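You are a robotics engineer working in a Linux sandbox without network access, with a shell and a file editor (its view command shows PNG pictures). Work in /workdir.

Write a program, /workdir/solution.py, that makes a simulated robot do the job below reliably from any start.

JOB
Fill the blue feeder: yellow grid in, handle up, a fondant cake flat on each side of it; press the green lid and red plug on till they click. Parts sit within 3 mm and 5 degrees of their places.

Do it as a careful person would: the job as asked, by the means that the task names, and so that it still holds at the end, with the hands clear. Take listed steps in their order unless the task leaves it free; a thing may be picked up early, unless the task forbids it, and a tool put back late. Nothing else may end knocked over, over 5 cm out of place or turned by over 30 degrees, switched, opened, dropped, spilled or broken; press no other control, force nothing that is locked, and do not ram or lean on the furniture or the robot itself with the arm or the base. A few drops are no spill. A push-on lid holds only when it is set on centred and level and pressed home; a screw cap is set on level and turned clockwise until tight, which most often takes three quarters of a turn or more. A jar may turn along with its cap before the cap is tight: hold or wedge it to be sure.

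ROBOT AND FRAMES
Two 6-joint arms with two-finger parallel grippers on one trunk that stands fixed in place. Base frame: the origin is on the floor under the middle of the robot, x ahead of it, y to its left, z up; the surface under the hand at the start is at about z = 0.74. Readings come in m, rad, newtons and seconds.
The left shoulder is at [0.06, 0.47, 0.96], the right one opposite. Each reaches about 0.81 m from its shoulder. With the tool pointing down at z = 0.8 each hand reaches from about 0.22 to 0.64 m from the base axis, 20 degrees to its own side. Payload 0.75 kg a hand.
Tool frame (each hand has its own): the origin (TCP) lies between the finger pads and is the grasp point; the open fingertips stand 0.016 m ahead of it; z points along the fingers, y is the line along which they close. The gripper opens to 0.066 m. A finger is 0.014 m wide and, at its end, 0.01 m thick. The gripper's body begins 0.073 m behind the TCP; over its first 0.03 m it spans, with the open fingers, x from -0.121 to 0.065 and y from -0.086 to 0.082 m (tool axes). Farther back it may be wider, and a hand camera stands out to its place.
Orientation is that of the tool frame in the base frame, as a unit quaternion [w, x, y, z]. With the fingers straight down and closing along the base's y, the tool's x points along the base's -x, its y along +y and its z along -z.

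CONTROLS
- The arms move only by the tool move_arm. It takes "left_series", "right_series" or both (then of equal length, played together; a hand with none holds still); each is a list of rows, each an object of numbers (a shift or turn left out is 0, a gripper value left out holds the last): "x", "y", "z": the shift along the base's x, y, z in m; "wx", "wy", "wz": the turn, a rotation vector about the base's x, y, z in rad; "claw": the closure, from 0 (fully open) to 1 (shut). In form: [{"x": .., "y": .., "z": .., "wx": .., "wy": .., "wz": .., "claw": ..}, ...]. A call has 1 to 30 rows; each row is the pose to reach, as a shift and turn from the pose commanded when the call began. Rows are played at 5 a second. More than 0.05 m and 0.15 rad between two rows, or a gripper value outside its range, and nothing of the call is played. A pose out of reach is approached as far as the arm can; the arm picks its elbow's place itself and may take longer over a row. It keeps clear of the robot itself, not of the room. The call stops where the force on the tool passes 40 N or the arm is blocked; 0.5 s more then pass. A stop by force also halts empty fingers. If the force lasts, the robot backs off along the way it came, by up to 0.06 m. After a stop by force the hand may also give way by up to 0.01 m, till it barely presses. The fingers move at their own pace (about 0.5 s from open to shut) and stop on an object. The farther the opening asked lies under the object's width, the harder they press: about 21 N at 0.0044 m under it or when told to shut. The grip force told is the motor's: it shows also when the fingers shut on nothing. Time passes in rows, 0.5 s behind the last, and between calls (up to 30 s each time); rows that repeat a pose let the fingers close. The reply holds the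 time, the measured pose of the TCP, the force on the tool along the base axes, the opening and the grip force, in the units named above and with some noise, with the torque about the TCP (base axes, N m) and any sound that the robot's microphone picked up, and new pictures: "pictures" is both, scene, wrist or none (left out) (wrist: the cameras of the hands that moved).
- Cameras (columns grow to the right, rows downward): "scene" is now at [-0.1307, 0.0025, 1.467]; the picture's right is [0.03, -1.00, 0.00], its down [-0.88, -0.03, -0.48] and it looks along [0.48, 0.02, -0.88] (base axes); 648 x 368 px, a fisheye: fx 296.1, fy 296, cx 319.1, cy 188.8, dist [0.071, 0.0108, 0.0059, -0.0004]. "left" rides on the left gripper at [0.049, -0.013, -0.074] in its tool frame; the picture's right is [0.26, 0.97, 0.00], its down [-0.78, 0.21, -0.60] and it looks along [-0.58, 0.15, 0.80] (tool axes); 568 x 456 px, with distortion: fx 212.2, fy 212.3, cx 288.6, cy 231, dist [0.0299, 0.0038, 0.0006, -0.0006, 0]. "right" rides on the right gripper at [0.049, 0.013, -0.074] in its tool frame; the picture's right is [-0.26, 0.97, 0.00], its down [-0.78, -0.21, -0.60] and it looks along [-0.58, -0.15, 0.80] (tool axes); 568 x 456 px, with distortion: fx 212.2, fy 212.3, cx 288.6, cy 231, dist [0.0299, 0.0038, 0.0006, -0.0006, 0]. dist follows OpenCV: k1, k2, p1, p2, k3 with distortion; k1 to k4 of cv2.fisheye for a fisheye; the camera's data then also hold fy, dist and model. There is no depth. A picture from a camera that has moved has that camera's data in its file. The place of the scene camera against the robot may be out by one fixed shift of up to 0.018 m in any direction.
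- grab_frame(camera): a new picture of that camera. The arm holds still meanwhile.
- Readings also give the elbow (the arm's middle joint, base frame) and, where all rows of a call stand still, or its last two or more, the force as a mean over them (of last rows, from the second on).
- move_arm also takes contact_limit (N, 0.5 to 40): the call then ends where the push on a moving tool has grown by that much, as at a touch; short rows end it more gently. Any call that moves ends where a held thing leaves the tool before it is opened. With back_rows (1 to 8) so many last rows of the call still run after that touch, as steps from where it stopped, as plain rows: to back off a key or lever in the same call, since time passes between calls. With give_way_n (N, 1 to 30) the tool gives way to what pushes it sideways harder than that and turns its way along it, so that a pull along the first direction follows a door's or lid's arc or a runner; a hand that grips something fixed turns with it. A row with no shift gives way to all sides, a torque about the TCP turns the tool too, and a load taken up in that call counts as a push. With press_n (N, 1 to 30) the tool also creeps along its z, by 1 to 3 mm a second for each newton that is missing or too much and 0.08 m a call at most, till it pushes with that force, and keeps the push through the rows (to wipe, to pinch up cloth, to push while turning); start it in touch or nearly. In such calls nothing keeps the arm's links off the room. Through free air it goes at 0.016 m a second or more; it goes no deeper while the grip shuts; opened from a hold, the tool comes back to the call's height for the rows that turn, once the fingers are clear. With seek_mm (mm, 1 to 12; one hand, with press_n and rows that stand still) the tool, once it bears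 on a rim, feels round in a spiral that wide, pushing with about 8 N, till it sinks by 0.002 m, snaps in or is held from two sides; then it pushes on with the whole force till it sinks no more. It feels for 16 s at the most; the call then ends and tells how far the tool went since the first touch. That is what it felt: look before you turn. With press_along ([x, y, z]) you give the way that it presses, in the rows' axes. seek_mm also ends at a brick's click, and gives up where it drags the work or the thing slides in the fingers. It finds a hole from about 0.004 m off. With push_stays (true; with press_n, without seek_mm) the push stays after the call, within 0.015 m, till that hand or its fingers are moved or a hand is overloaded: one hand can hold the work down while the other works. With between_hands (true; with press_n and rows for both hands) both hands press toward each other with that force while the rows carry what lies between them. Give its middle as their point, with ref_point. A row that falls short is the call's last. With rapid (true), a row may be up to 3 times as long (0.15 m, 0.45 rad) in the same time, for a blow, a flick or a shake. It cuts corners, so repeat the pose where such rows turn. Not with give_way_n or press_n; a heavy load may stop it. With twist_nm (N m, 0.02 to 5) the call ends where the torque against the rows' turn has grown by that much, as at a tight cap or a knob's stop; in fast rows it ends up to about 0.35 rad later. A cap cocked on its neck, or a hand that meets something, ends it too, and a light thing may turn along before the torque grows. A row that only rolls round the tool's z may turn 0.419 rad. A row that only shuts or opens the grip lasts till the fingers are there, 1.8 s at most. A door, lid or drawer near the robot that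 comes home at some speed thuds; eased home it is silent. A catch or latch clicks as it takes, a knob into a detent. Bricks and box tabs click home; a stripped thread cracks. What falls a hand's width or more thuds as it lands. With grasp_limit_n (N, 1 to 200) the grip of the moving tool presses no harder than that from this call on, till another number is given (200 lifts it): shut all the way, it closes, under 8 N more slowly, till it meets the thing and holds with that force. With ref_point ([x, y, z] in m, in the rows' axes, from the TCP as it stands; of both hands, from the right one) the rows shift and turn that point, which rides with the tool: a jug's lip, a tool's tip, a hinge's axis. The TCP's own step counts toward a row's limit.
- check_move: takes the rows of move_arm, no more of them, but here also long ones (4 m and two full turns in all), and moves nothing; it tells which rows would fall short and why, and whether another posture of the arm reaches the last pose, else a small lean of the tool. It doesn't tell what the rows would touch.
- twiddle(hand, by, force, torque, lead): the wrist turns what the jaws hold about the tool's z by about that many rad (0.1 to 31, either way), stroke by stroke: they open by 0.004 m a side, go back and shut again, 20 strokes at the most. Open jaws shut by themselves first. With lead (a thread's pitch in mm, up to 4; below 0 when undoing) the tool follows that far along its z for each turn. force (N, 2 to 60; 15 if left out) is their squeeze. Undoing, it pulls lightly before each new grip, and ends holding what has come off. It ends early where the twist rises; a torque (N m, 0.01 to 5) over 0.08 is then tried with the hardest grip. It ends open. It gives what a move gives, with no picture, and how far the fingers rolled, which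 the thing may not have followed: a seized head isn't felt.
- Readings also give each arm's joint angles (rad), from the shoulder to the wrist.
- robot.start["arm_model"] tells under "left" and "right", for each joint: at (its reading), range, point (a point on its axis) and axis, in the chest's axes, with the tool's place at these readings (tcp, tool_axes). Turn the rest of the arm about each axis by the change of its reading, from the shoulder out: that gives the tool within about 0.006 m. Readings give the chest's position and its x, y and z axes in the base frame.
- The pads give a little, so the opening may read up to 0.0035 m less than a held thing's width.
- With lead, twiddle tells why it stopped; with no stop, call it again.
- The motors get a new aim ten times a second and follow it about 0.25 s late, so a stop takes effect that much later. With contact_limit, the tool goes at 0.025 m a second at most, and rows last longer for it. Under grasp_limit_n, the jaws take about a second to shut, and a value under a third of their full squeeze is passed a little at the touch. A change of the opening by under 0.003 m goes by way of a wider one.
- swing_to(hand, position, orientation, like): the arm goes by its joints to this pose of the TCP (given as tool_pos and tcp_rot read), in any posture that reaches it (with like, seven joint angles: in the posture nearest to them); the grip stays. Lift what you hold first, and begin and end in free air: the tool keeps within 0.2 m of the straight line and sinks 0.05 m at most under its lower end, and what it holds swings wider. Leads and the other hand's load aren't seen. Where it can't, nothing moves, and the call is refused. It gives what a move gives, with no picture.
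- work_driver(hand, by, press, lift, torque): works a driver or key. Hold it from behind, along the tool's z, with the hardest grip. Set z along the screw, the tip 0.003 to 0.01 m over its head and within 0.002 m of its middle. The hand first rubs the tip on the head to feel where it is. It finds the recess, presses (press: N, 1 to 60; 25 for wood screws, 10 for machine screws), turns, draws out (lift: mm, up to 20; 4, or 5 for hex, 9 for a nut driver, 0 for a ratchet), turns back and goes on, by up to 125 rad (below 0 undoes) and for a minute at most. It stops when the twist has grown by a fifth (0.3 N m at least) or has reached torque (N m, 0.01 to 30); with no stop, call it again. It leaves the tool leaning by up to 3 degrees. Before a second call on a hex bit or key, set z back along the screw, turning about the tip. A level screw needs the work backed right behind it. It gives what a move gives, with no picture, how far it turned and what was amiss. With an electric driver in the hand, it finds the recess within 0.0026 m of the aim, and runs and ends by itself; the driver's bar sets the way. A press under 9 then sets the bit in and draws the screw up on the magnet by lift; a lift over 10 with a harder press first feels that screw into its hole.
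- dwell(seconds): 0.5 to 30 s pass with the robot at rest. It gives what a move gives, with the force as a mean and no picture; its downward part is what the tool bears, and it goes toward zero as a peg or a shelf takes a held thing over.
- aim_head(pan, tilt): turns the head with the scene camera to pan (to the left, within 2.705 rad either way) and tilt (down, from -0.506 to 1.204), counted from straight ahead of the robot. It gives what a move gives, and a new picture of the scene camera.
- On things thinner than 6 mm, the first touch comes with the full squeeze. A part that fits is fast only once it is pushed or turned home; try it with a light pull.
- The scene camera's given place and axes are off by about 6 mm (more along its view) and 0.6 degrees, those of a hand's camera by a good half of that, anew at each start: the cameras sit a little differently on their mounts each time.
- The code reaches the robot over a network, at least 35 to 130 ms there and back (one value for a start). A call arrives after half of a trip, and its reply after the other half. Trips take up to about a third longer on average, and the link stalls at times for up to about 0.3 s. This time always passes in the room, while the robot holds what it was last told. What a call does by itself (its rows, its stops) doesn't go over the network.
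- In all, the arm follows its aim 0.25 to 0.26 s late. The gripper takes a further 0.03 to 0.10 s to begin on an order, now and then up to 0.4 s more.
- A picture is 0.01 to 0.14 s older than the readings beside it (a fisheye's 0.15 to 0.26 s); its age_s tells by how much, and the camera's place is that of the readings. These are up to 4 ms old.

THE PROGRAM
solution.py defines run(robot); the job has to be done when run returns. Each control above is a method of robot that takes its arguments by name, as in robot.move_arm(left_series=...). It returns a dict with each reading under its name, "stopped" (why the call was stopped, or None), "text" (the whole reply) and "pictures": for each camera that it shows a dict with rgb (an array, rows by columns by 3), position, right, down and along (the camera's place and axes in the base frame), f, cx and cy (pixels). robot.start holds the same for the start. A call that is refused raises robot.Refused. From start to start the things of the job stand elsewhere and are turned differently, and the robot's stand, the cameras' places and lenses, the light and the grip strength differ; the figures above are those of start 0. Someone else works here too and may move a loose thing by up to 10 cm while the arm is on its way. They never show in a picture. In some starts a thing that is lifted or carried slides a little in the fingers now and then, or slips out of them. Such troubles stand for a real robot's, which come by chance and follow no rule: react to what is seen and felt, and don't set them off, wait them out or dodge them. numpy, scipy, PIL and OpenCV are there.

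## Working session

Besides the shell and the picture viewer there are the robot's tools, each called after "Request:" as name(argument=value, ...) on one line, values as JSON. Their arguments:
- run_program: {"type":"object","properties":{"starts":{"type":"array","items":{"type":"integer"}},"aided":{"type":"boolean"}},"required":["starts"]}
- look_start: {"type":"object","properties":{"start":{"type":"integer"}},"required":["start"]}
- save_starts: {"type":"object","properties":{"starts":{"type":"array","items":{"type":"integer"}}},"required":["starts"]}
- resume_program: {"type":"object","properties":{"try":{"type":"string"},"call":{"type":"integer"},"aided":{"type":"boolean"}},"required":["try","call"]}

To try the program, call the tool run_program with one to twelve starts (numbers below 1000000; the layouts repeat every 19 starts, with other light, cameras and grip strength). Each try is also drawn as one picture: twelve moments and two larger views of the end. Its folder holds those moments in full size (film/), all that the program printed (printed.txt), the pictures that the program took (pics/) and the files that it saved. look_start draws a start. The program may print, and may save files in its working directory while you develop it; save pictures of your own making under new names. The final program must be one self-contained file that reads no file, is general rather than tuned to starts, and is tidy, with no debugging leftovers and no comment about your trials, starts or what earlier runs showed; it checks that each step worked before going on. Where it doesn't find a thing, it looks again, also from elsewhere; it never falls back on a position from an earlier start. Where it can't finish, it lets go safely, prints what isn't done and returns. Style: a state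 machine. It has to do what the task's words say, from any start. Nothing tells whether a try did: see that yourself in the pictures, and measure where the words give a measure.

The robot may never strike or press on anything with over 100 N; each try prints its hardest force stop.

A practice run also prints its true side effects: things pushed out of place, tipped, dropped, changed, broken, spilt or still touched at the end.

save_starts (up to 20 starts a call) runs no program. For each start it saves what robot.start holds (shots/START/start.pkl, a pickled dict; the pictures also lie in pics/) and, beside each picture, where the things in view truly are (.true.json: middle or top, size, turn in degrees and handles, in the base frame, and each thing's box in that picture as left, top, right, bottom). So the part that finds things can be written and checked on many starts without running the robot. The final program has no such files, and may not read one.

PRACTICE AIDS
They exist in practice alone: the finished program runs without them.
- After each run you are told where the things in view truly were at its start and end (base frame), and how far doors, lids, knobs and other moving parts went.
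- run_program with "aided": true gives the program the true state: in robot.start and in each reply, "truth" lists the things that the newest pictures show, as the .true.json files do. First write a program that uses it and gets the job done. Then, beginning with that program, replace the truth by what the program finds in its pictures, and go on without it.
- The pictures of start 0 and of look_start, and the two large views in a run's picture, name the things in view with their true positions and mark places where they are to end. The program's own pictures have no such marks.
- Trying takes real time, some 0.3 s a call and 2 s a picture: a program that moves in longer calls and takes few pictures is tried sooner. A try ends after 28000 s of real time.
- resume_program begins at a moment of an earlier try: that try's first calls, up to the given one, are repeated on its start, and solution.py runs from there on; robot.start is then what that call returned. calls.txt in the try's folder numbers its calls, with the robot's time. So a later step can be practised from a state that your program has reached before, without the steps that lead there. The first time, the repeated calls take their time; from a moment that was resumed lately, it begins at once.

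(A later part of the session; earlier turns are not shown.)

```bash
cd /workdir; cat dev/p1_geom.py dev/p2_shapes.py dev/p2b_parts.py dev/p3_view.py dev/p4_search.py
```

```text
import collections
import itertools
import re

import cv2
import numpy as np
from scipy.spatial.transform import Rotation

MM = 0.001
DEG = np.pi / 180
TABLE = 0.74
UP = np.array([0.0, 0.0, 1.0])


# ------------------------------------------------------------------ poses

def turn(vector):
    return cv2.Rodrigues(np.asarray(vector, float))[0]


def turn_vector(matrix):
    return Rotation.from_matrix(matrix).as_rotvec()


def pose(position=(0, 0, 0), rotation=np.eye(3)):
    result = np.eye(4)
    result[:3, :3], result[:3, 3] = rotation, position
    return result


def flat_pose(x, y, z, yaw=0.0):
    return pose((x, y, z), turn(UP * yaw))


def inverse(p):
    return pose(-p[:3, :3].T @ p[:3, 3], p[:3, :3].T)


def apply(p, points):
    return np.asarray(points) @ p[:3, :3].T + p[:3, 3]


def nudged(p, step):
    """The pose shifted by step[:3] and turned about its own origin by step[3:]."""
    return pose(p[:3, 3] + step[:3], turn(step[3:]) @ p[:3, :3])


def difference(a, b):
    """The step that nudges b onto a."""
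    return np.r_[a[:3, 3] - b[:3, 3], turn_vector(a[:3, :3] @ b[:3, :3].T)]


def yaw_of(p):
    return np.arctan2(p[1, 0], p[0, 0])


def lean_of(p):
    return np.arccos(np.clip(p[2, 2], -1, 1))


def wrapped(angle, period=2 * np.pi):
    return (angle + period / 2) % period - period / 2


def unit(vectors):
    return vectors / np.maximum(np.linalg.norm(vectors, axis=-1, keepdims=True), 1e-12)


def orthonormal(matrix):
    u, _, v = np.linalg.svd(matrix)
    return u @ v


def angle_about(axis, a, b):
    """The turn about axis that takes a toward b."""
    return np.arctan2(np.linalg.det([axis, a, b]), a @ b - (a @ axis) * (b @ axis))


def raised(place, height):
    return pose(place[:3, 3] + UP * height, place[:3, :3])


def sideways(offset):
    """How far an offset (shift and turn) takes the edges of a part sideways."""
    return np.linalg.norm([*offset[:2], 0.05 * offset[5]])


def misfit(place, goal, tolerance):
    """How far a pose is off a goal along the goal's length, across it and in turn, in tolerances (mm, mm, degrees)."""
    miss = difference(place, goal)
    along, across, _ = turn(-UP * yaw_of(goal)) @ miss[:3]
    return np.linalg.norm(np.array([along / MM, across / MM, miss[5] / DEG]) / tolerance)


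def leaning(offset):
    return np.hypot(*offset[3:5])


def variances(shift, angle):
    """A pose's covariance from spreads in mm and degrees, each one number or three."""
    return np.diag(np.r_[np.broadcast_to(shift, 3) * MM, np.broadcast_to(angle, 3) * DEG] ** 2)


# ------------------------------------------------------------------ shapes

class Shape:
    """A part as boxes and upright drums, with sample points along its edges.

    Its origin is the middle of its underside. Lengths are given in mm.
    """

    SPACING = 3.0

    def __init__(self, colour, extent=(0, 0, 0)):
        self.colour = colour
        self.half_length, self.half_width, self.height = np.array(extent) * MM
        self.boxes, self.drums, self.samples = [], [], []

    def _add(self, points, tangent, normal_a, normal_b, rounding, mark):
        columns = [np.broadcast_to(c, points.shape) for c in (points * MM, tangent, normal_a, normal_b)]
        extras = np.broadcast_to([rounding * MM, mark * MM], (len(points), 2))
        self.samples.append(np.hstack(columns + [extras]))

    def _line(self, start, end, normal_a, normal_b, rounding=0.0, mark=0, spacing=SPACING):
        length = np.linalg.norm(end - start)
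        if length > 6:
            steps = np.linspace(2.5, length - 2.5, max(2, int(length / spacing)))
            tangent = (end - start) / length
            self._add(start + steps[:, None] * tangent, tangent, normal_a, normal_b, rounding, mark)

    def _circle(self, radius, z, outward, upward, rounding=0.0, mark=0):
        angles = np.linspace(0, 2 * np.pi, 60, endpoint=False)
        radial = np.c_[np.cos(angles), np.sin(angles), 0 * angles]
        self._add(radial * radius + UP * z, np.cross(UP, radial), radial * outward, UP * upward, rounding, mark)

    def box(self, xs, ys, zs, rounding=0.0):
        bounds, axes = np.array([xs, ys, zs], float), np.eye(3)
        self.boxes.append(bounds.T * MM)
        for along, i, j in itertools.product(range(3), (0, 1), (0, 1)):
            a, b = (along + 1) % 3, (along + 2) % 3
            corner = axes[a] * bounds[a, i] + axes[b] * bounds[b, j]
            ends = [corner + axes[along] * value for value in bounds[along]]
            self._line(*ends, axes[a] * (2 * i - 1), axes[b] * (2 * j - 1), rounding)
        return self

    def drum(self, radius, zs, rounding=(0.0, 0.0)):
        self.drums.append(np.array([radius, *zs]) * MM)
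        self._circle(radius, zs[0], 1, -1, rounding[0])
        self._circle(radius, zs[1], 1, 1, rounding[1])
        return self

    def slot(self, xs, ys, z):
        """The outline of an opening in a level face."""
        corners = np.array([[xs[0], ys[0], z], [xs[1], ys[0], z], [xs[1], ys[1], z], [xs[0], ys[1], z]], float)
        gap = min(np.ptp(xs), np.ptp(ys))
        for start, end in zip(corners, np.roll(corners, -1, 0)):
            self._line(start, end, np.cross(UP, unit(end - start)), UP, mark=gap, spacing=7.0)
        return self

    def bore(self, radius, z):
        self._circle(radius, z, -1, 1, mark=radius)
        return self

    def open_topped(self, wall):
        """Marks the inner edges of the rim with the wall's thickness, taken negative."""
        for rows in self.samples:
            inward = ((rows[:, 6:8] + rows[:, 9:11]) * rows[:, :2]).sum(1) < 0
            rows[inward & np.isclose(rows[:, 2], self.height), 13] = -wall * MM
        return self

    def edges(self, eye):
        """Edge samples, with the outlines of the drums as seen from eye."""
        rows = list(self.samples)
        reach, bearing = np.hypot(*eye[:2]), np.arctan2(eye[1], eye[0])
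        for radius, low, high in self.drums:
            for side in (-1, 1) if reach > radius * 1.1 else ():
                angle = bearing + side * np.arccos(radius / reach)
                radial = np.array([np.cos(angle), np.sin(angle), 0])
                rows.append([np.r_[radial * radius + UP * z, UP, radial, radial, 0, 0]
                             for z in np.linspace(low + 2 * MM, high - 2 * MM, 7)])
        return np.vstack(rows)

    def hit(self, eye, rays):
        """How far each ray goes till it meets the shape, and which face it meets."""
        depth, face = np.full(len(rays), np.inf), np.zeros(len(rays), int)
        rays = np.where(np.abs(rays) < 1e-9, 1e-9, rays)

        def keep(near, far, faces):
            nearer = (near <= far) & (near > 0) & (near < depth)
            depth[nearer], face[nearer] = near[nearer], faces[nearer]

        for low, high in self.boxes:
            a, b = (low - eye) / rays, (high - eye) / rays
            near = np.minimum(a, b)
            keep(near.max(1), np.maximum(a, b).min(1), near.argmax(1))
        for radius, low, high in self.drums:
            square, half = (rays[:, :2] ** 2).sum(1), rays[:, :2] @ eye[:2]
            root = half ** 2 - square * (eye[:2] @ eye[:2] - radius ** 2)
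            spread = np.sqrt(np.maximum(root, 0))
            a, b = (low - eye[2]) / rays[:, 2], (high - eye[2]) / rays[:, 2]
            side, cap = (-half - spread) / square, np.minimum(a, b)
            far = np.where(root > 0, np.minimum((spread - half) / square, np.maximum(a, b)), -np.inf)
            keep(np.maximum(side, cap), far, np.where(cap > side, 2, 3))
        return depth, face


def span(half):
    return -half, half


def feeder_shape():
    shape = Shape('blue', (58, 66, 54)).box(span(55.5), span(63.5), (0, 4))
    for side in (-1, 1):
        shape.box(sorted((side * 55.5, side * 58)), span(66), (0, 54))
        shape.box(span(58), sorted((side * 63.5, side * 66)), (0, 54))
        shape.slot(span(40), sorted((side * 17.5, side * 43.5)), 4)
    return shape.open_topped(2.5)


def grid_shape():
    shape = Shape('yellow', (54, 62, 45)).box(span(54), span(62), (0, 2.7)).box(span(40), span(2), (1, 45), 1.5)
    for side, row, column in itertools.product((-1, 1), range(6), (-34, 0, 34)):
        y = side * (10.3 + 8 * row)
        shape.slot((column - 14.5, column + 14.5), (y - 2.2, y + 2.2), 2.7)
    return shape


PLATFORM_EDGE, PLATFORM_TOP = 0.185, 0.835  # the robot's own platform, in front of which the table begins
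PLATFORM = Shape('black').box((-300, PLATFORM_EDGE / MM), span(600), (700, PLATFORM_TOP / MM))
FEEDER, GRID, LID, PLUG = 'feeder', 'grid', 'lid', 'plug'
CAKES = ('first cake', 'second cake')
CAKE_SHAPE = Shape('cream', (50, 21, 38)).box(span(50), span(21), (0.5, 37.7), 2.5)
CAKE_IN_SHADE = Shape('pale', (50, 21, 38)).box(span(49.4), span(20.35), (0, 38.5))  # as it shows inside the feeder
SHAPES = {
    FEEDER: feeder_shape(),
    LID: Shape('green', (61.5, 69.5, 28)).box(span(61.5), span(69.5), (0, 10.5)).drum(18.5, (10.5, 28), (0, 1.5))
    .bore(10.3, 28),
    GRID: grid_shape(),
    CAKES[0]: CAKE_SHAPE,
    CAKES[1]: CAKE_SHAPE,
    PLUG: Shape('red', (15, 15, 23)).drum(15, (8, 23), (1, 2)).drum(9, (0, 8)),
}


# ------------------------------------------------------------------ pictures

def ramp(value, low, high):
    return np.clip((value - low) / (high - low), 0, 1)


class View:
    """One picture with its lens, its place as read, and maps of the parts' colours."""

    def __init__(self, picture, white=None):
        self.rgb = picture['rgb'].astype(np.float32)
        self.size = np.array(self.rgb.shape[1::-1])
        self.focal = np.array([picture['f'], picture['fy']])
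        self.centre = np.array([picture['cx'], picture['cy']])
        self.dist = np.asarray(picture['dist'], float)
        self.fisheye = picture['model'] == 'fisheye'
        axes = np.c_[picture['right'], picture['down'], picture['along']]
        self.read_pose = pose(picture['position'], orthonormal(axes))
        self.smooth = cv2.GaussianBlur(self.rgb, (0, 0), 0.7)
        self.white = self._table_tint() if white is None else white
        red, green, blue = np.moveaxis(np.log(self.smooth / self.white + 10), 2, 0)
        self.light = green
        self.cream = 2 * green - red - blue
        self.maps = {
            'blue': ramp(np.minimum(blue - red, 2 * (blue - green)), 0.12, 0.26),
            'green': ramp(np.minimum(green - red, green - blue), 0.08, 0.22),
            'yellow': ramp(green - blue - 2 * np.maximum(red - green - 0.2, 0), 0.3, 0.6) * ramp(red - green, -0.15, 0),
            'red': ramp(red - green - np.maximum(green - blue, 0), 0.25, 0.5),
        }
        grey = 1 - np.max(list(self.maps.values()), axis=0)
        self.dark = grey * ramp(-green, -np.log(72), -np.log(55))
        self.maps['cream'] = self.maps['pale'] = grey * (1 - self.dark)
        self.maps['black'] = grey * ramp(-green, -np.log(110), -np.log(80))

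    def _table_tint(self):
        pixels = self.smooth[::3, ::3].reshape(-1, 3)
        pale = pixels[(pixels.min(1) > 80) & (pixels.max(1) < 245) & (pixels.min(1) > 0.66 * pixels.max(1))]
        return np.median(pale / pale[:, 1:2], axis=0).astype(np.float32) if len(pale) > 50 else np.ones(3, np.float32)

    def _distort(self, xy):
        square = (xy ** 2).sum(-1, keepdims=True)
        if self.fisheye:
            radius = np.sqrt(square) + 1e-12
            angle = np.arctan(radius)
            return xy / radius * angle * (1 + sum(k * angle ** (2 * i + 2) for i, k in enumerate(self.dist)))
        k1, k2, p1, p2, k3 = self.dist
        square = np.minimum(square, 5.0)
        x, y = xy[..., :1], xy[..., 1:]
        skew = np.concatenate([2 * p1 * x * y + p2 * (square + 2 * x * x),
                               p1 * (square + 2 * y * y) + 2 * p2 * x * y], -1)
        return xy * (1 + square * (k1 + square * (k2 + square * k3))) + skew

    def project(self, points):
        """Pixels of points given in the camera's frame; far outside for what lies behind it."""
        depth = points[..., 2:]
        pixels = self._distort(points[..., :2] / np.maximum(depth, 1e-3)) * self.focal + self.centre
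        return np.where(depth > 5 * MM, pixels, -1e3)

    def rays(self, pixels):
        goal = (np.asarray(pixels, float) - self.centre) / self.focal
        xy = goal.copy()
        for _ in range(25 if self.fisheye else 8):
            xy = xy * (np.linalg.norm(goal, axis=-1, keepdims=True) + 1e-9) / (
                np.linalg.norm(self._distort(xy), axis=-1, keepdims=True) + 1e-9)
        xy = xy + (not self.fisheye) * (goal - self._distort(xy))
        return unit(np.concatenate([xy, np.ones_like(xy[..., :1])], -1))

    def inside(self, pixels, margin=0):
        return ((pixels >= margin) & (pixels <= self.size - 1 - margin)).all(-1)

    @staticmethod
    def sample(image, pixels):
        """The image's values at a two-dimensional array of pixels."""
        return cv2.remap(image, pixels.astype(np.float32), None, cv2.INTER_LINEAR, borderMode=cv2.BORDER_REPLICATE)


OUTLINE, LIP, CREASE, MARK = range(4)
Sighting = collections.namedtuple('Sighting', 'place information pull edges support')


def first_hits(bodies, rays):
    """For rays from the camera: depth, index of the body met (-1 for none) and its face."""
    depth, body, face = np.full(len(rays), np.inf), np.full(len(rays), -1), np.zeros(len(rays), int)
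    for index, (shape, place) in enumerate(bodies):
        d, f = shape.hit(inverse(place)[:3, 3], rays @ place[:3, :3])
        nearer = d < depth
        depth[nearer], body[nearer], face[nearer] = d[nearer], index, f[nearer]
    return depth, body, face


def expected_edges(view, bodies, index):
    """Where the edges of one of the bodies (shape, pose in the camera's frame) should show.

    Returns points in the body's frame, their pixels, outward normals in the picture and kinds.
    """
    shape, place = bodies[index]
    eye = inverse(place)[:3, 3]
    rows = shape.edges(eye)
    rows = rows[view.inside(view.project(apply(place, rows[:, :3])), 5)]
    points, tangent, a, b = (rows[:, i:i + 3] for i in (0, 3, 6, 9))
    rounding, gap, mark = rows[:, 12:13], rows[:, 13], rows[:, 13] > 0
    sight = unit(points - eye)
    depth = np.linalg.norm(points - eye, axis=1)
    across = unit(np.cross(tangent, sight))
    across *= np.where((across * np.where(mark[:, None], a, a + b)).sum(1) < 0, -1, 1)[:, None]
    probes = np.vstack([unit(sight + across * offset / view.focal[0]) for offset in (-2.5, -0.1, 0.1, 2.5)])
    depths, met, faces = (found.reshape(4, -1) for found in first_hits(bodies, probes @ place[:3, :3].T))
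    body_in, body_0, body_1, body_out = met
    face_in, face_0, face_1, face_out = faces
    nearest = depths[1:3].min(0)
    shows = (nearest > depth - 1.5 * MM) & (body_0 == index) & (body_in == index)
    shows &= np.abs((sight * tangent).sum(1)) < 0.97
    outline = ~mark & (body_1 != index) & (body_out != index)
    within = (body_1 == index) & (body_out == index) & (face_in == face_0) & (face_out == face_1)
    crease = ~mark & within & (face_0 != face_1) & (nearest < depth + 3 * MM)
    resolved = gap * (across * a).sum(1) * view.focal[0] / depth > 3.5
    facing = ((sight * a).sum(1) < 0) & ((sight * b).sum(1) < 0)
    lip = ~mark & ~facing & (gap * sight[:, 2] * view.focal[0] / depth > 1)
    keep = shows & (outline | lip | crease | (resolved & within & ((sight * b).sum(1) < -0.35)))
    points = points + rounding * (np.where(facing[:, None], unit(a + b), across) - a - b)
    points, tangent, across = points[keep], tangent[keep], across[keep]
    pixels = view.project(apply(place, points))
    along = unit(view.project(apply(place, points + tangent * 1e-4)) - pixels)
    normals = along[:, ::-1] * [1, -1]
    normals *= np.sign((normals * (view.project(apply(place, points + across * 1e-4)) - pixels)).sum(1))[:, None]
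    return points, pixels, normals, np.select([lip, outline, mark], [LIP, OUTLINE, MARK], CREASE)[keep]


def find_edges(view, colour, pixels, normals, kinds, reach):
    """Searches along each normal for the edge. Returns its offset in pixels, a weight and whether a hand is beyond."""
    pad = 5
    offsets = np.arange(-2 * reach - pad, 2 * reach + pad + 1) / 2
    line = pixels[:, None] + normals[:, None] * offsets[:, None]
    aside = normals[:, None, ::-1] * [1, -1]
    profile = sum(view.sample(view.smooth, line + aside * shift) for shift in (-1, 0, 1)) / 3
    own, dark = view.sample(view.maps[colour], line), view.sample(view.dark, line)
    count = len(offsets) - 2 * pad

    def at(values, shift):
        return values[:, pad + shift:pad + shift + count]

    slope = np.gradient(profile, axis=1) * 2
    strength = np.linalg.norm(slope, axis=2)
    peak = (at(strength, 0) >= at(strength, -1)) & (at(strength, 0) > at(strength, 1))
    inner, outer = at(own, -4), at(own, 4)
    if colour == 'cream':
        tint = view.sample(view.cream, line)
        fits = inner * np.maximum(1 - outer, ramp(at(tint, -5) - at(tint, 5), 0.0, 0.04))
    elif colour == 'pale':
        dark = 0 * dark
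        fits = inner * ramp(at(profile[..., 2], -5) / (at(profile[..., 2], 5) + 1), 1.15, 1.5)
    else:
        beyond = [view.sample(view.maps[colour], at(line, 0) + normals[:, None] * reach * part)
                  for part in ((0.2, 0.35, 0.5) if reach > 6 else ())]
        fits = inner * (1 - np.max([outer, *beyond], axis=0))
    falling = inner * np.maximum(at(slope[..., 0] + slope[..., 1], 0) < 0, 1 - outer)
    brightness = own * profile[..., 2] + 1
    lit = ramp(at(brightness, -3) / brightness.max(1, keepdims=True), 0.45, 0.7)
    fits = np.choose(kinds[:, None], [fits, falling * lit, inner * outer, falling])
    fits = fits * view.inside(at(line, 0), 3) * ramp(at(strength, 0), 1.5, 5.0)
    score = peak * fits * np.minimum(at(strength, 0), 25) ** 0.5 * np.exp(-0.7 * (offsets[pad:-pad] / reach) ** 2)
    best, rows = score.argmax(1), np.arange(len(pixels))
    before, middle, after = (at(strength, shift)[rows, best] for shift in (-1, 0, 1))
    fine = np.clip(0.5 * (after - before) / np.maximum(2 * middle - before - after, 1e-6), -0.5, 0.5)
    weight = (score[rows, best] > 0) * ramp(fits[rows, best], 0.3, 0.7)
    return offsets[pad:-pad][best] + fine / 2, weight, at(dark, 5)[rows, best]


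def edge_slopes(view, place, points, normals):
    """Pixels of a body's points, and how they move along the normals as its pose is nudged."""
    seen = apply(place, points)
    pixels = view.project(seen)
    by_shift = np.stack([((view.project(seen + axis * 1e-5) - pixels) * normals).sum(1) / 1e-5
                         for axis in np.eye(3)], 1)
    return pixels, np.c_[by_shift, np.cross(seen - place[:3, 3], by_shift)]


def fit_pose(view, place, prior, spread, points, targets, normals, weights, reach):
    """Robustly moves a pose so that its points fall on the edges found. Also returns the information."""
    stiffness = np.linalg.inv(spread)
    for _ in range(4):
        pixels, slopes = edge_slopes(view, place, points, normals)
        misses = ((pixels - targets) * normals).sum(1)
        weighted = slopes.T * weights / (1 + (misses / (reach / 4)) ** 2) * min(1, 3 / reach) ** 2
        information, pull = weighted @ slopes, weighted @ misses
        step = -np.linalg.solve(information + stiffness, pull + stiffness @ difference(place, prior))
        place = nudged(place, step)
    return place, information, pull + information @ step, misses


def spill(view, shape, place):
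    """How much of a part's colour shows close round its outline, against how much shows within it."""
    rows, columns = np.nonzero(view.maps[shape.colour][::2, ::2] > 0.95)
    eye, rays = inverse(place)[:3, 3], view.rays(np.c_[columns, rows][::1 + len(rows) // 3000] * 2) @ place[:3, :3]
    half = np.array([shape.half_length, shape.half_width, shape.height / 2])

    def meets(margin):
        ends = [(UP * half + sign * (half + margin) - eye) / (rays + 1e-12) for sign in (-1, 1)]
        return np.maximum(*ends).min(1) > np.minimum(*ends).max(1).clip(0)

    within = meets(4 * MM + 2 * np.linalg.norm(eye) / view.focal[0])
    return (meets(np.array([45, 45, 0]) * MM) & ~within).sum() / (within.sum() + 10)


def track(view, bodies, index, spread):
    """Fits one of the bodies to the picture, starting from its pose, which has the covariance spread."""
    bodies = list(bodies)
    shape, prior = bodies[index]
    place, reach, last_rounds, coloured = prior, None, 2, shape.colour not in ('cream', 'pale')
    while last_rounds:
        bodies[index] = shape, place
        points, pixels, normals, kinds = expected_edges(view, bodies, index)
        if len(points) < 12:
            return None
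        if reach is None:
            slopes = edge_slopes(view, place, points, normals)[1]
            reach = int(np.clip(2 * np.percentile(np.sqrt(((slopes @ spread) * slopes).sum(1)), 75), 4, 36))
        offsets, weights, hidden = find_edges(view, shape.colour, pixels, normals, kinds, reach)
        bold = kinds <= LIP
        if reach > 4 and coloured and (weights[bold] > 0.5).sum() > 25:
            weights = weights * bold
        weights = weights * (1 - hidden * bold)
        scale = MM * view.focal[0] / np.linalg.norm(apply(place, points), axis=1)
        trust = weights * np.minimum(Shape.SPACING * scale / 4, 1) * np.where(bold, 1.0, 0.4)
        place, information, pull, misses = fit_pose(
            view, place, prior, spread, points, pixels + normals * offsets[:, None], normals, trust, reach)
        last_rounds -= reach == 2
        reach = max(2, int(reach * 0.7))
    covered = view.sample(view.dark, pixels[:, None] + normals[:, None] * [[-2.5], [2.5]]).max(1) > 0.5
    covered |= view.sample(view.maps['black'], (pixels - 2.5 * normals)[:, None])[:, 0] > 0.5
    counted = ~covered & (kinds != CREASE)
    matched = (weights > 0.3) & (np.abs(misses) < np.clip(0.8 * scale, 1, 2))
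    support = (matched & counted).sum() / (counted.sum() + 5)
    facing = unit(edge_slopes(view, place, points, normals)[1][:, :3] @ place[:3, :2]) ** 2 * (bold & ~covered)[:, None]
    lengthwise, crosswise = (matched @ facing + 3 * support) / (facing.sum(0) + 3)
    support = min(support, 2 * lengthwise, 2 * crosswise)
    if coloured and support > 0.3:
        support -= min(spill(view, shape, place), 0.3)
    return Sighting(place, information, pull, int(matched.sum()), support)


# ------------------------------------------------------------------ searching the table

CELL = 2.5 * MM
SEARCH_CENTRE, SEARCH_RADIUS = np.array([0.46, 0.05]), 0.62
SEARCH_XS, SEARCH_YS = (0.15, 0.78), (-0.52, 0.62)


def rectangle_scores(evidence, length, width, weakest_side):
    """For each cell, how much a rectangle of that many cells stands out from its four sides."""
    band = 4
    inside = cv2.blur(evidence, (length - 2, width - 2))
    flank, end = cv2.blur(evidence, (length - 2, band - 1)), cv2.blur(evidence, (band - 1, width - 2))
    sides = [np.roll(strip, sign * (size + band) // 2, axis)
             for strip, size, axis in ((flank, width, 0), (end, length, 1)) for sign in (-1, 1)]
    mean = inside - sum(sides) / 4
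    return 0.7 * (inside - np.max(sides, axis=0)) + 0.3 * np.minimum(mean, 0.3) if weakest_side else mean


def likely_places(view, camera, shape, floor, count):
    """Upright poses at the height floor at which the picture looks most like that shape, best first."""
    cream = shape.colour == 'cream'
    height = {'cream': shape.height, 'red': 0.018, 'blue': 0.027}.get(shape.colour, 0.006)
    half = int(SEARCH_RADIUS / CELL)
    x, y = np.meshgrid(*(centre + np.arange(-half, half + 1) * CELL for centre in SEARCH_CENTRE))
    pixels = view.project(apply(inverse(camera), np.stack([x, y, np.full_like(x, floor + height)], -1)))
    own = view.sample(view.maps[shape.colour], pixels) * view.inside(pixels)
    if cream:
        tone = view.sample(view.light + 1.5 * view.cream, pixels)
        level = np.median(tone[own > 0.9]) if (own > 0.9).any() else 0
        coarse = np.clip((np.where(own > 0.9, tone, level) - level) * 200 + 128, 0, 255).astype(np.uint8)
        relief = tone - level - (cv2.medianBlur(coarse, 61).astype(np.float32) - 128) / 200
        evidence = np.where(own > 0.9, np.clip(relief, -0.05, 0.3), -0.05).astype(np.float32)
    else:
        evidence = own.astype(np.float32)
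    length, width = (2 * int(size / CELL) + 1 for size in (shape.half_length, shape.half_width))
    best, best_yaw = np.zeros_like(evidence), np.zeros_like(evidence)
    for degrees in range(0, 180, 180 if shape.colour == 'red' else 6):
        rotation = cv2.getRotationMatrix2D((half, half), degrees, 1)
        scores = rectangle_scores(cv2.warpAffine(evidence, rotation, x.shape), length, width, cream)
        scores = cv2.warpAffine(scores, rotation, x.shape, flags=cv2.INTER_LINEAR | cv2.WARP_INVERSE_MAP)
        best_yaw[scores > best] = degrees * DEG
        best = np.maximum(best, scores)
    best *= (x > SEARCH_XS[0]) & (x < SEARCH_XS[1]) & (y > SEARCH_YS[0]) & (y < SEARCH_YS[1])
    places = []
    while len(places) < count and best.max() > (0.04 if cream else 0.25):
        at = np.unravel_index(best.argmax(), best.shape)
        places.append(flat_pose(x[at], y[at], floor, best_yaw[at]))
        best[np.hypot(x - x[at], y - y[at]) < 2 * shape.half_width] = 0
    return places
```

```bash
cd /workdir; cat dev/p5_arm.py dev/p6_belief.py
```

```text
# ------------------------------------------------------------------ arms

SIDES = ('left', 'right')
PAD = pose((3.6 * MM, 0, 9.5 * MM))  # the hand's frame, between the pads 6 mm behind the fingertips, in the tool's
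FINGERTIPS = np.array([(-7, 0, 6), (7, 0, 6)]) * MM  # the corners of a fingertip, in the hand's frame
PLAY = np.array([3.0, 16.0, 9.0, 4.0, 6.0, 4.0]) * 1e-3  # how far friction lets each joint trail its command
STIFFNESS = np.array([225.0, 165.0, 285.0, 60.0, 150.0, 15.0])  # N m a rad
BACKLASH = np.array([1.0, 1.5, 2.0, 4.0, 5.0, 4.0]) * 1e-3  # how far each joint may be from its reading after a move
DRIFT = np.array([1.5, 2.5, 3.0, 4.0, 4.0, 4.0]) * 1e-3  # how far that may change over a rad of travel
OPEN = 0.066


def other(side):
    return SIDES[side == 'left']


def nominal_mount(side):
    sign = 1 if side == 'left' else -1
    axes = np.c_[[0.26 * sign, 0.97, 0], [-0.78, 0.21 * sign, -0.6], [-0.58, 0.15 * sign, 0.8]]
    return inverse(PAD) @ pose((0.049, -0.013 * sign, -0.074), orthonormal(axes))


def calibrate_mount(view, side, opening):
    """The hand camera's pose in the hand's frame, from the outlines of the open fingers. None if they don't show."""
    points, tangents, outward = [], [], []
    for sign in (-1, 1):
        inner = opening / MM / 2 + 0.35
        lines = (((5, inner + 1.7, 5.7), (0.266, 0.253, -1), np.linspace(3, 24, 12), (1, 1, 0)),
                 ((0, inner, 5.7), (1, 0, 0), np.linspace(-2.4, 2.4, 6), (0, -1, 1)),
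                 ((-5, inner, 5.7), (-0.266, 0.057, -1), np.linspace(3, 36, 12), (-1, -1, 0)))
        for start, direction, steps, out in lines:
            for step in steps:
                points.append((start + step * np.array(direction)) * [1, sign, 1] * MM)
                tangents.append(np.array(direction) * [1, sign, 1])
                outward.append(np.array(out) * [1, sign, 1])
    points, tangents, outward = map(np.array, (points, tangents, outward))
    place = prior = inverse(nominal_mount(side))
    for reach in (26, 24, 16, 8, 4, 2):
        pixels = view.project(apply(place, points))
        normals = unit(view.project(apply(place, points + tangents * 1e-4)) - pixels)[:, ::-1] * [1, -1]
        normals *= np.sign((normals * (view.project(apply(place, points + outward * 1e-4)) - pixels)).sum(1))[:, None]
        offsets, weights, _ = find_edges(view, 'black', pixels, normals, np.full(len(points), OUTLINE), reach)
        place, _, _, misses = fit_pose(view, place, prior, variances(6, 0.3), points,
                                       pixels + normals * offsets[:, None], normals, weights * 3, reach)
    return inverse(place) if ((weights > 0.5) & (np.abs(misses) < 0.7)).sum() > 0.8 * len(points) else None


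class Arm:
    """One arm's kinematics and its latest readings."""

    JOINTS = [0, 1, 3, 4, 5, 6]

    def __init__(self, side, start):
        model = start['arm_model'][side]
        chest = pose(start['chest position'], orthonormal(np.array(start['chest axes']).T))
        self.side = side
        self.rest = np.array(model['at'])[self.JOINTS]
        self.limits = np.array(model['range'])[self.JOINTS]
        self.points = apply(chest, model['point'])[self.JOINTS]
        self.axes = unit(np.array(model['axis'])[self.JOINTS] @ chest[:3, :3].T)
        self.tool = chest @ pose(model['tcp'], orthonormal(np.array(model['tool_axes']).T))
        self.shoulder = self.points[1]
        self.play = np.zeros(6)  # how far the command is ahead of the readings
        self.ways = np.zeros(6)  # which way each joint was last driven
        self.read(start)

    def read(self, reply):
        """Takes the joints from the tool's pose, which is read more finely than they are."""
        w, *xyz = reply[f'{self.side}_tcp_rot']
        fine = self.solve(pose(reply[f'{self.side}_tool_pos'], Rotation.from_quat([*xyz, w]).as_matrix()))
        coarse = np.array(reply[f'{self.side}_joint angles'])[self.JOINTS]
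        self.joints = fine if fine is not None and np.abs(fine - coarse).max() < 0.03 else coarse
        self.opening = reply[f'{self.side}_width']

    def forward(self, joints):
        rotation, shift = np.eye(3), np.zeros(3)
        for axis, point, change in zip(self.axes, self.points, joints - self.rest):
            step = turn(axis * change)
            shift, rotation = shift + rotation @ (point - step @ point), rotation @ step
        return pose(shift, rotation) @ self.tool

    def slopes(self, place):
        """How a pose that rides on the hand shifts and turns with each joint, one column a joint."""
        mount = inverse(self.forward(self.joints)) @ place
        return np.array([difference(self.forward(self.joints + step) @ mount, place) / 1e-5
                         for step in np.eye(6) * 1e-5]).T

    def elbow(self, joints):
        waist, lift = self.axes[:2] * (joints - self.rest)[:2, None]
        return self.shoulder + turn(waist) @ turn(lift) @ (self.points[2] - self.shoulder)

    def wrist(self, tool):
        return apply(tool @ inverse(self.tool), self.points[4])

    def solve(self, tool):
        """The joints for a pose of the tool, elbow up and wrist bent down; None beyond the arm's length."""
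        waist, lift, bend, twist, pitch, roll = self.axes
        upper, fore = self.points[2] - self.shoulder, self.points[4] - self.points[2]
        goal = self.wrist(tool) - self.shoulder
        cosine = (goal @ goal - upper @ upper - fore @ fore) / (2 * np.linalg.norm(upper) * np.linalg.norm(fore))
        if abs(cosine) > 0.995:
            return None
        change = np.zeros(6)
        change[0] = angle_about(waist, upper + fore, goal)
        change[2] = np.arccos(cosine) - angle_about(bend, upper, fore)
        change[1] = angle_about(lift, upper + turn(bend * change[2]) @ fore, turn(-waist * change[0]) @ goal)
        arm = turn(waist * change[0]) @ turn(lift * change[1]) @ turn(bend * change[2])
        remaining = arm.T @ tool[:3, :3] @ self.tool[:3, :3].T
        change[4] = np.arccos(np.clip(twist @ remaining @ roll, -1, 1)) - angle_about(pitch, twist, roll)
        change[3] = angle_about(twist, turn(pitch * change[4]) @ roll, remaining @ roll)
        remaining = turn(-pitch * change[4]) @ turn(-twist * change[3]) @ remaining
        change[5] = angle_about(roll, pitch, remaining @ pitch)
        return wrapped(self.rest + change)


# ------------------------------------------------------------------ belief

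def leans(angles, directions):
    return [angle * DEG * turn(UP * way * DEG)[0] for angle in angles for way in range(0, 360, 360 // directions)]


FAINT, FAIR, CLEAR = 0.35, 0.5, 0.72  # how much of a part's outline a picture bears out
SURPRISING = 30  # the squared distance of a sighting from what is believed, in spreads
LARGE_PARTS = (FEEDER, GRID, LID)
LEANS = {
    'yellow': [np.zeros(3), *leans((13, 27), 4)],
    'green': [np.zeros(3), *leans((13, 27), 4)],
    'cream': [np.zeros(3), *leans((14, 28), 4), *leans((45, 90), 2)],
    'red': [np.zeros(3), *leans((30,), 4), *leans((53, 90), 12), *leans((180,), 1)],
}


class Belief:
    """A Kalman estimate of the arms' reading errors, the scene camera's pose and the parts' poses.

    A part's pose is kept relative to its parent: the table (None), a hand or another part.
    """

    def __init__(self, arms):
        self.arms = arms
        self.mounts = {side: nominal_mount(side) for side in SIDES}
        self.parents, self.lost = {}, set()
        self.values, self.blocks = {}, {}
        names = [side + kind for side in SIDES for kind in (' joints', ' pad')] + ['scene', *SHAPES]
        for index, name in enumerate(names):
            self.blocks[name] = slice(6 * index, 6 * index + 6)
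        self.cov = np.zeros((6 * len(names), 6 * len(names)))
        for side in SIDES:
            self._reset(side + ' joints', np.zeros(6), np.diag((np.array([1, 1.2, 1.2, 3, 2, 2.5]) * DEG) ** 2))
            self._reset(side + ' pad', PAD, variances(3.5, 0.5))

    def _reset(self, name, value, spread):
        block = self.blocks[name]
        self.cov[block, :] = self.cov[:, block] = 0
        self.cov[block, block], self.values[name] = spread, value

    def loosen(self, name, spread):
        self.cov[self.blocks[name], self.blocks[name]] += spread

    def set_scene_camera(self, read_pose):
        self._reset('scene', read_pose, variances(10, 0.7))

    def set_mount(self, side, mount):
        self.mounts[side] = mount
        self._reset(side + ' pad', PAD, variances(1.2, 0.5))

    def doubt_arm(self, side, spreads):
        self.loosen(side + ' joints', np.diag(spreads ** 2))

    def put(self, name, place, parent, spread):
        """Starts a part afresh at that pose in the base frame."""
        self.parents[name] = parent
        self.lost.discard(name)
        self._reset(name, inverse(self.place(parent)) @ place, spread)

    def root(self, name):
        """The part that this one sits in or on, in the end; itself if it is loose."""
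        return self.root(self.parents[name]) if self.parents.get(name) in SHAPES else name

    def lose(self, name):
        self.lost.add(self.root(name))

    def known(self):
        return [name for name in self.parents if self.root(name) not in self.lost]

    def held_by(self, side):
        return [name for name in self.known() if self.parents[name] == side]

    def place(self, name, values=None):
        """The pose of a part or a hand in the base frame."""
        values = values or self.values
        if name is None:
            return np.eye(4)
        if name in SIDES:
            return self.arms[name].forward(self.arms[name].joints + values[name + ' joints']) @ values[name + ' pad']
        return self.place(self.parents[name], values) @ values[name]

    def camera(self, name, values=None):
        return (values or self.values)['scene'] if name == 'scene' else self.place(name, values) @ self.mounts[name]

    def joints_for(self, side, hand):
        """The readings at which the hand truly has that pose, or None."""
        joints = self.arms[side].solve(hand @ inverse(self.values[side + ' pad']))
        return None if joints is None else joints - self.values[side + ' joints']

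    def hand_at(self, side, joints):
        return self.arms[side].forward(joints + self.values[side + ' joints']) @ self.values[side + ' pad']

    def _chain(self, name):
        if name is None or name == 'scene':
            return [name] if name else []
        return [name + ' joints', name + ' pad'] if name in SIDES else [name] + self._chain(self.parents[name])

    @staticmethod
    def _stepped(value, step):
        return value + step if value.ndim == 1 else nudged(value, step)

    def relative(self, camera, name):
        """A part's pose in a camera's frame, and how it changes with the whole estimate."""
        def seen(values):
            return inverse(self.camera(camera, values)) @ self.place(name, values)

        here, slopes = seen(self.values), np.zeros((6, len(self.cov)))
        for key in set(self._chain(camera)) ^ set(self._chain(name)):
            for index, step in enumerate(np.eye(6) * 1e-5):
                moved = seen({**self.values, key: self._stepped(self.values[key], step)})
                slopes[:, self.blocks[key].start + index] = difference(moved, here) / 1e-5
        return here, slopes

    def leeway(self, name):
        """How far a part, and what it sits on, may have been moved or have slid unnoticed, as a covariance."""
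        spread = np.zeros_like(self.cov)
        for key in set(self._chain(name)) & set(SHAPES):
            parent, block = self.parents[key], self.blocks[key]
            spread[block, block] = (variances((7, 7, 0), (0, 0, 5)) if parent is None else
                                    variances((3, 0.3, 3), (1, 5, 2)) if parent in SIDES else variances(1, 1))
        return spread

    @staticmethod
    def _as_measurement(name, sighting):
        """Rows that turn a pose's error into independent measures, the sighting's error in them, and their noise."""
        scale = np.r_[np.ones(3), np.full(3, 20.0)]
        strengths, directions = np.linalg.eigh(sighting.information * np.outer(scale, scale))
        roots, directions = np.sqrt(strengths[strengths > 1e3]), directions[:, strengths > 1e3]
        rows, roughness = (directions * roots).T / scale, 0.4 if name in CAKES else 0.08
        noise = np.eye(len(roots)) + rows @ variances(roughness, roughness) @ rows.T
        return rows, directions.T @ (sighting.pull * scale) / roots, noise

    def surprise(self, camera, name, sighting):
        rows, offset, noise = self._as_measurement(name, sighting)
        here, slopes = self.relative(camera, name)
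        miss, slopes = rows @ difference(here, sighting.place) + offset, rows @ slopes
        return miss @ np.linalg.solve(slopes @ self.cov @ slopes.T + noise, miss)

    def fuse(self, camera, name, sighting, first=True):
        """Takes a sighting in. A surprise is put down to the part having moved, unless it has just been seen."""
        self.surprised = self.surprise(camera, name, sighting)  #dev
        if self.surprise(camera, name, sighting) > SURPRISING:
            leeway = self.leeway(name) * first
            self.cov += leeway
            self.cov += leeway * np.clip(self.surprise(camera, name, sighting) / 2 - 3, 0, 30)
            for side in set(SIDES) & {camera, self.parents[name]}:
                self.doubt_arm(side, DRIFT * (0.5 if first else 1.5))
        rows, offset, noise = self._as_measurement(name, sighting)
        start, step = dict(self.values), np.zeros(len(self.cov))
        for _ in range(3):
            here, slopes = self.relative(camera, name)
            slopes = rows @ slopes
            gain = self.cov @ slopes.T @ np.linalg.inv(slopes @ self.cov @ slopes.T + noise)
            step = gain @ (slopes @ step - rows @ difference(here, sighting.place) - offset)
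            self.values = {key: self._stepped(value, step[self.blocks[key]]) for key, value in start.items()}
        self.cov -= gain @ slopes @ self.cov
        self.cov = (self.cov + self.cov.T) / 2

    def bodies(self, camera):
        """The names of the known parts; and their shapes and poses, then the platform's, in a camera's frame."""
        to_camera, names = inverse(self.camera(camera)), self.known()
        shapes = [CAKE_IN_SHADE if name in CAKES and self.parents[name] == FEEDER else SHAPES[name] for name in names]
        places = [to_camera @ self.place(name) for name in names]
        return names, [*zip(shapes, places), (PLATFORM, to_camera)]

    def sight(self, camera, view, name, thorough=False, least=FAIR):
        """Looks for a part where it is believed to be, then ever farther round there. Returns a sighting or None."""
        names, bodies = self.bodies(camera)
        index, slopes = names.index(name), self.relative(camera, name)[1]
        narrow = slopes @ self.cov @ slopes.T + variances(0.7, 0.4)
        wide = narrow + slopes @ self.leeway(name) @ slopes.T
        shape, expected = bodies[index]
        searches = [(expected, narrow), (expected, wide)][:1 if least < FAIR else 2]
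        if thorough:
            wide = wide + variances(4, 1) * (camera in SIDES and camera != self.parents[name])
            scale = np.r_[np.ones(3), np.full(3, 0.05)]
            sizes, directions = np.linalg.eigh(wide * np.outer(scale, scale))
            searches += [(nudged(expected, directions[:, k] / scale * np.sqrt(sizes[k]) * far), wide)
                         for far in (2, -2, 4, -4) for k in (5, 4, 3)]
        best, to_beat = None, least
        for count, (start, spread) in enumerate(searches):
            bodies[index] = shape, start
            sighting, handicap = track(view, bodies, index, spread), (0, 0.04, 0.12)[min(count, 2)]
            if sighting and sighting.edges > 25 and sighting.support - handicap > to_beat:
                best, to_beat = sighting, sighting.support - handicap
            self.last = sighting  #dev
            if best and best.support > (0.75 if count else 0.9):
                break
        return best

    def sure_sight(self, camera, view, name, thorough, first):
        """Like sight, but passes over a poor match that is also a surprise, and a mere glimpse of a large part."""
        def clear(found):
            return found is not None and found.support > CLEAR

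        def glimpse(found):
            return name in LARGE_PARTS and found.edges < 60

        sighting, onlooker = self.sight(camera, view, name, thorough), camera in SIDES and not self.held_by(camera)
        if onlooker and name in LARGE_PARTS and not thorough and not clear(sighting):
            second = self.sight(camera, view, name, True)
            sighting = second if clear(second) and not glimpse(second) else sighting
        if sighting is None or (first and glimpse(sighting)):
            return None
        return sighting if clear(sighting) or self.surprise(camera, name, sighting) < SURPRISING else None

    def observe(self, views, names):
        """Brings the parts up to date from the cameras' views, in their order. Returns those that no camera saw.

        Doubtful sightings count only where there are no better ones to be had.
        """
        unseen = list(names)
        for round_ in range(4):
            pairs = sorted(itertools.product(views, unseen), key=lambda pair: self.parents[pair[1]] != pair[0])
            for camera, name in pairs:
                if round_ < 2:
                    sighting = self.sure_sight(camera, views[camera], name, round_ == 1, name in unseen)
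                else:
                    sighting = self.sight(camera, views[camera], name, least=FAIR if round_ == 2 else FAINT)
                if sighting:
                    self.fuse(camera, name, sighting, name in unseen)
                    unseen = [rest for rest in unseen if rest != name]
                note(camera + '!' * (round_ == 1), name, sighting or self.last, self.surprised if sighting else -1)  #dev
        return unseen

    def _saved(self):
        return dict(self.values), dict(self.parents), set(self.lost), self.cov.copy()

    def _restore(self, saved):
        self.values, self.parents, self.lost, self.cov = (item.copy() for item in saved)

    def _is_twin(self, camera, name, place):
        """Whether that camera sees another part of the same shape, which is known, just there."""
        eye, middle = self.camera(camera)[:3, 3], UP * SHAPES[name].height / 2
        line = unit(apply(place, middle) - eye)
        return any(np.linalg.norm(np.cross(line, apply(self.place(twin), middle) - eye)) < 0.025
                   for twin in self.known() if twin != name and SHAPES[twin] is SHAPES[name])

    def heights(self, points, without):
        """The height of what lies under each of the points: the table, or a part other than that one."""
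        eye = np.r_[points[:, :2].mean(0), 100.0]
        bodies = [(SHAPES[name], pose(-eye) @ self.place(name))
                  for name in self.known() if name != without and self.parents[name] not in SIDES]
        return np.maximum(eye[2] - first_hits(bodies, unit(points - eye))[0], TABLE)

    def search(self, camera, view, name):
        """Searches the whole table for an upright part, along with what it sits on. Returns whether it was found."""
        shape, root, found, before = SHAPES[name], self.root(name), [], self._saved()
        old_yaw = yaw_of(self.place(root)) if root in self.parents else 0
        seat = np.eye(4) if root == name else inverse(self.place(root)) @ self.place(name)
        yaws = {'blue': range(0, 180, 30), 'cream': (0,), 'red': (0,)}.get(shape.colour, (0, 90))
        spread = variances((8, 8, 0.1), (0.1, 0.1, 0.1 if name == PLUG else 12))

        def stand(place):
            base = place @ inverse(seat)
            yaw = old_yaw + wrapped(yaw_of(base) - old_yaw, np.pi)
            self.put(root, flat_pose(*base[:2, 3], TABLE, yaw), None, spread)

        for place in likely_places(view, self.camera(camera), shape, TABLE + seat[2, 3], 4 if name in CAKES else 2):
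            if not self._is_twin(camera, name, place):
                for yaw in yaws:
                    stand(place @ flat_pose(0, 0, 0, yaw * DEG))
                    found.append(self.sight(camera, view, name))
            if any(found) and name not in CAKES:
                break
        if not any(found):
            self._restore(before)
            return False
        stand(self.camera(camera) @ max(filter(None, found), key=lambda sighting: sighting.support).place)
        sighting = self.sight(camera, view, name)
        if sighting:
            self.fuse(camera, name, sighting)
        return True

    def top(self, name):
        return apply(self.place(name), SHAPES[name].edges(np.zeros(3))[:, :3])[:, 2].max()

    def let_down(self, name, place):
        """The pose, shifted up or down till the part just touches whatever is under it."""
        points = apply(place, SHAPES[name].edges(np.zeros(3))[:, :3])
        return raised(place, (self.heights(points, name) - points[:, 2]).max())

    def resting(self, name, spot, lean):
        """How a part would lie at that spot, turned about its middle by lean."""
        middle = pose(UP * SHAPES[name].height / 2)
        place = flat_pose(*spot[:3, 3], yaw_of(spot)) @ middle @ pose(rotation=turn(lean)) @ inverse(middle)
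        return self.let_down(name, place)

    def search_fallen(self, views, name, spots):
        """Searches for a part that may lean, or lie on others, at these spots and wherever its colour shows."""
        shape, before, spots, guesses = SHAPES[name], self._saved(), list(spots), []
        for camera, floor in itertools.product(views, (TABLE, TABLE + SHAPES[FEEDER].height)):
            places = likely_places(views[camera], self.camera(camera), shape, floor, 3)
            for place in [place for place in places if not self._is_twin(camera, name, place)][:1 + (name in CAKES)]:
                if all(np.linalg.norm((place - spot)[:2, 3]) > 0.02 for spot in spots):
                    spots += [place, place @ flat_pose(0, 0, 0, 90 * DEG)] if name in (GRID, LID) else [place]
        places = [self.resting(name, spot, lean) for spot in spots for lean in LEANS[shape.colour]]
        for camera in [camera for camera in views if camera in SIDES] or views:
            eye, others = self.camera(camera), self.bodies(camera)[1]
            for place in places:
                sighting = track(views[camera], [(shape, inverse(eye) @ place), *others], 0, variances(6, 8))
                if sighting and sighting.edges > 20 and not self._is_twin(camera, name, eye @ sighting.place):
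                    guesses.append((sighting.support, eye @ sighting.place))
        guesses.sort(key=lambda guess: -guess[0])
        best, to_beat, tried = before, 0.3, []
        for _, place in guesses:
            if len(tried) < 8 and all(np.linalg.norm(apply(place - old, np.eye(3) * 0.03)) > 0.01 for old in tried):
                tried.append(place)
                self._restore(before)
                merit = self._try_out(views, name, place)
                note('?', name + show(difference(self.place(name), pose(UP * TABLE))) + '%.2f' % merit, None, 0)  #dev
                if merit > to_beat:
                    best, to_beat = self._saved(), merit
        self._restore(best)
        return best is not before

    def _try_out(self, views, name, place):
        """Takes a part to lie about there, flat if it is nearly so. Returns how well the views bear that out."""
        floor = self.heights(place[None, :3, 3], name)[0]
        flat = place[2, 2] > np.cos(9 * DEG) and -4 * MM < place[2, 3] - floor < 10 * MM
        if flat:
            self.put(name, flat_pose(*place[:2, 3], floor, yaw_of(place)), None, variances((4, 4, 0.5), (0.3, 0.3, 4)))
        else:
            self.put(name, place, None, variances(4, 4))
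        merit = 0.0
        for camera, view in views.items():
            sighting = self.sight(camera, view, name)
            if sighting:
                self.fuse(camera, name, sighting, False)
                merit += sighting.support - 0.4 + 0.05 * flat
        return merit
```

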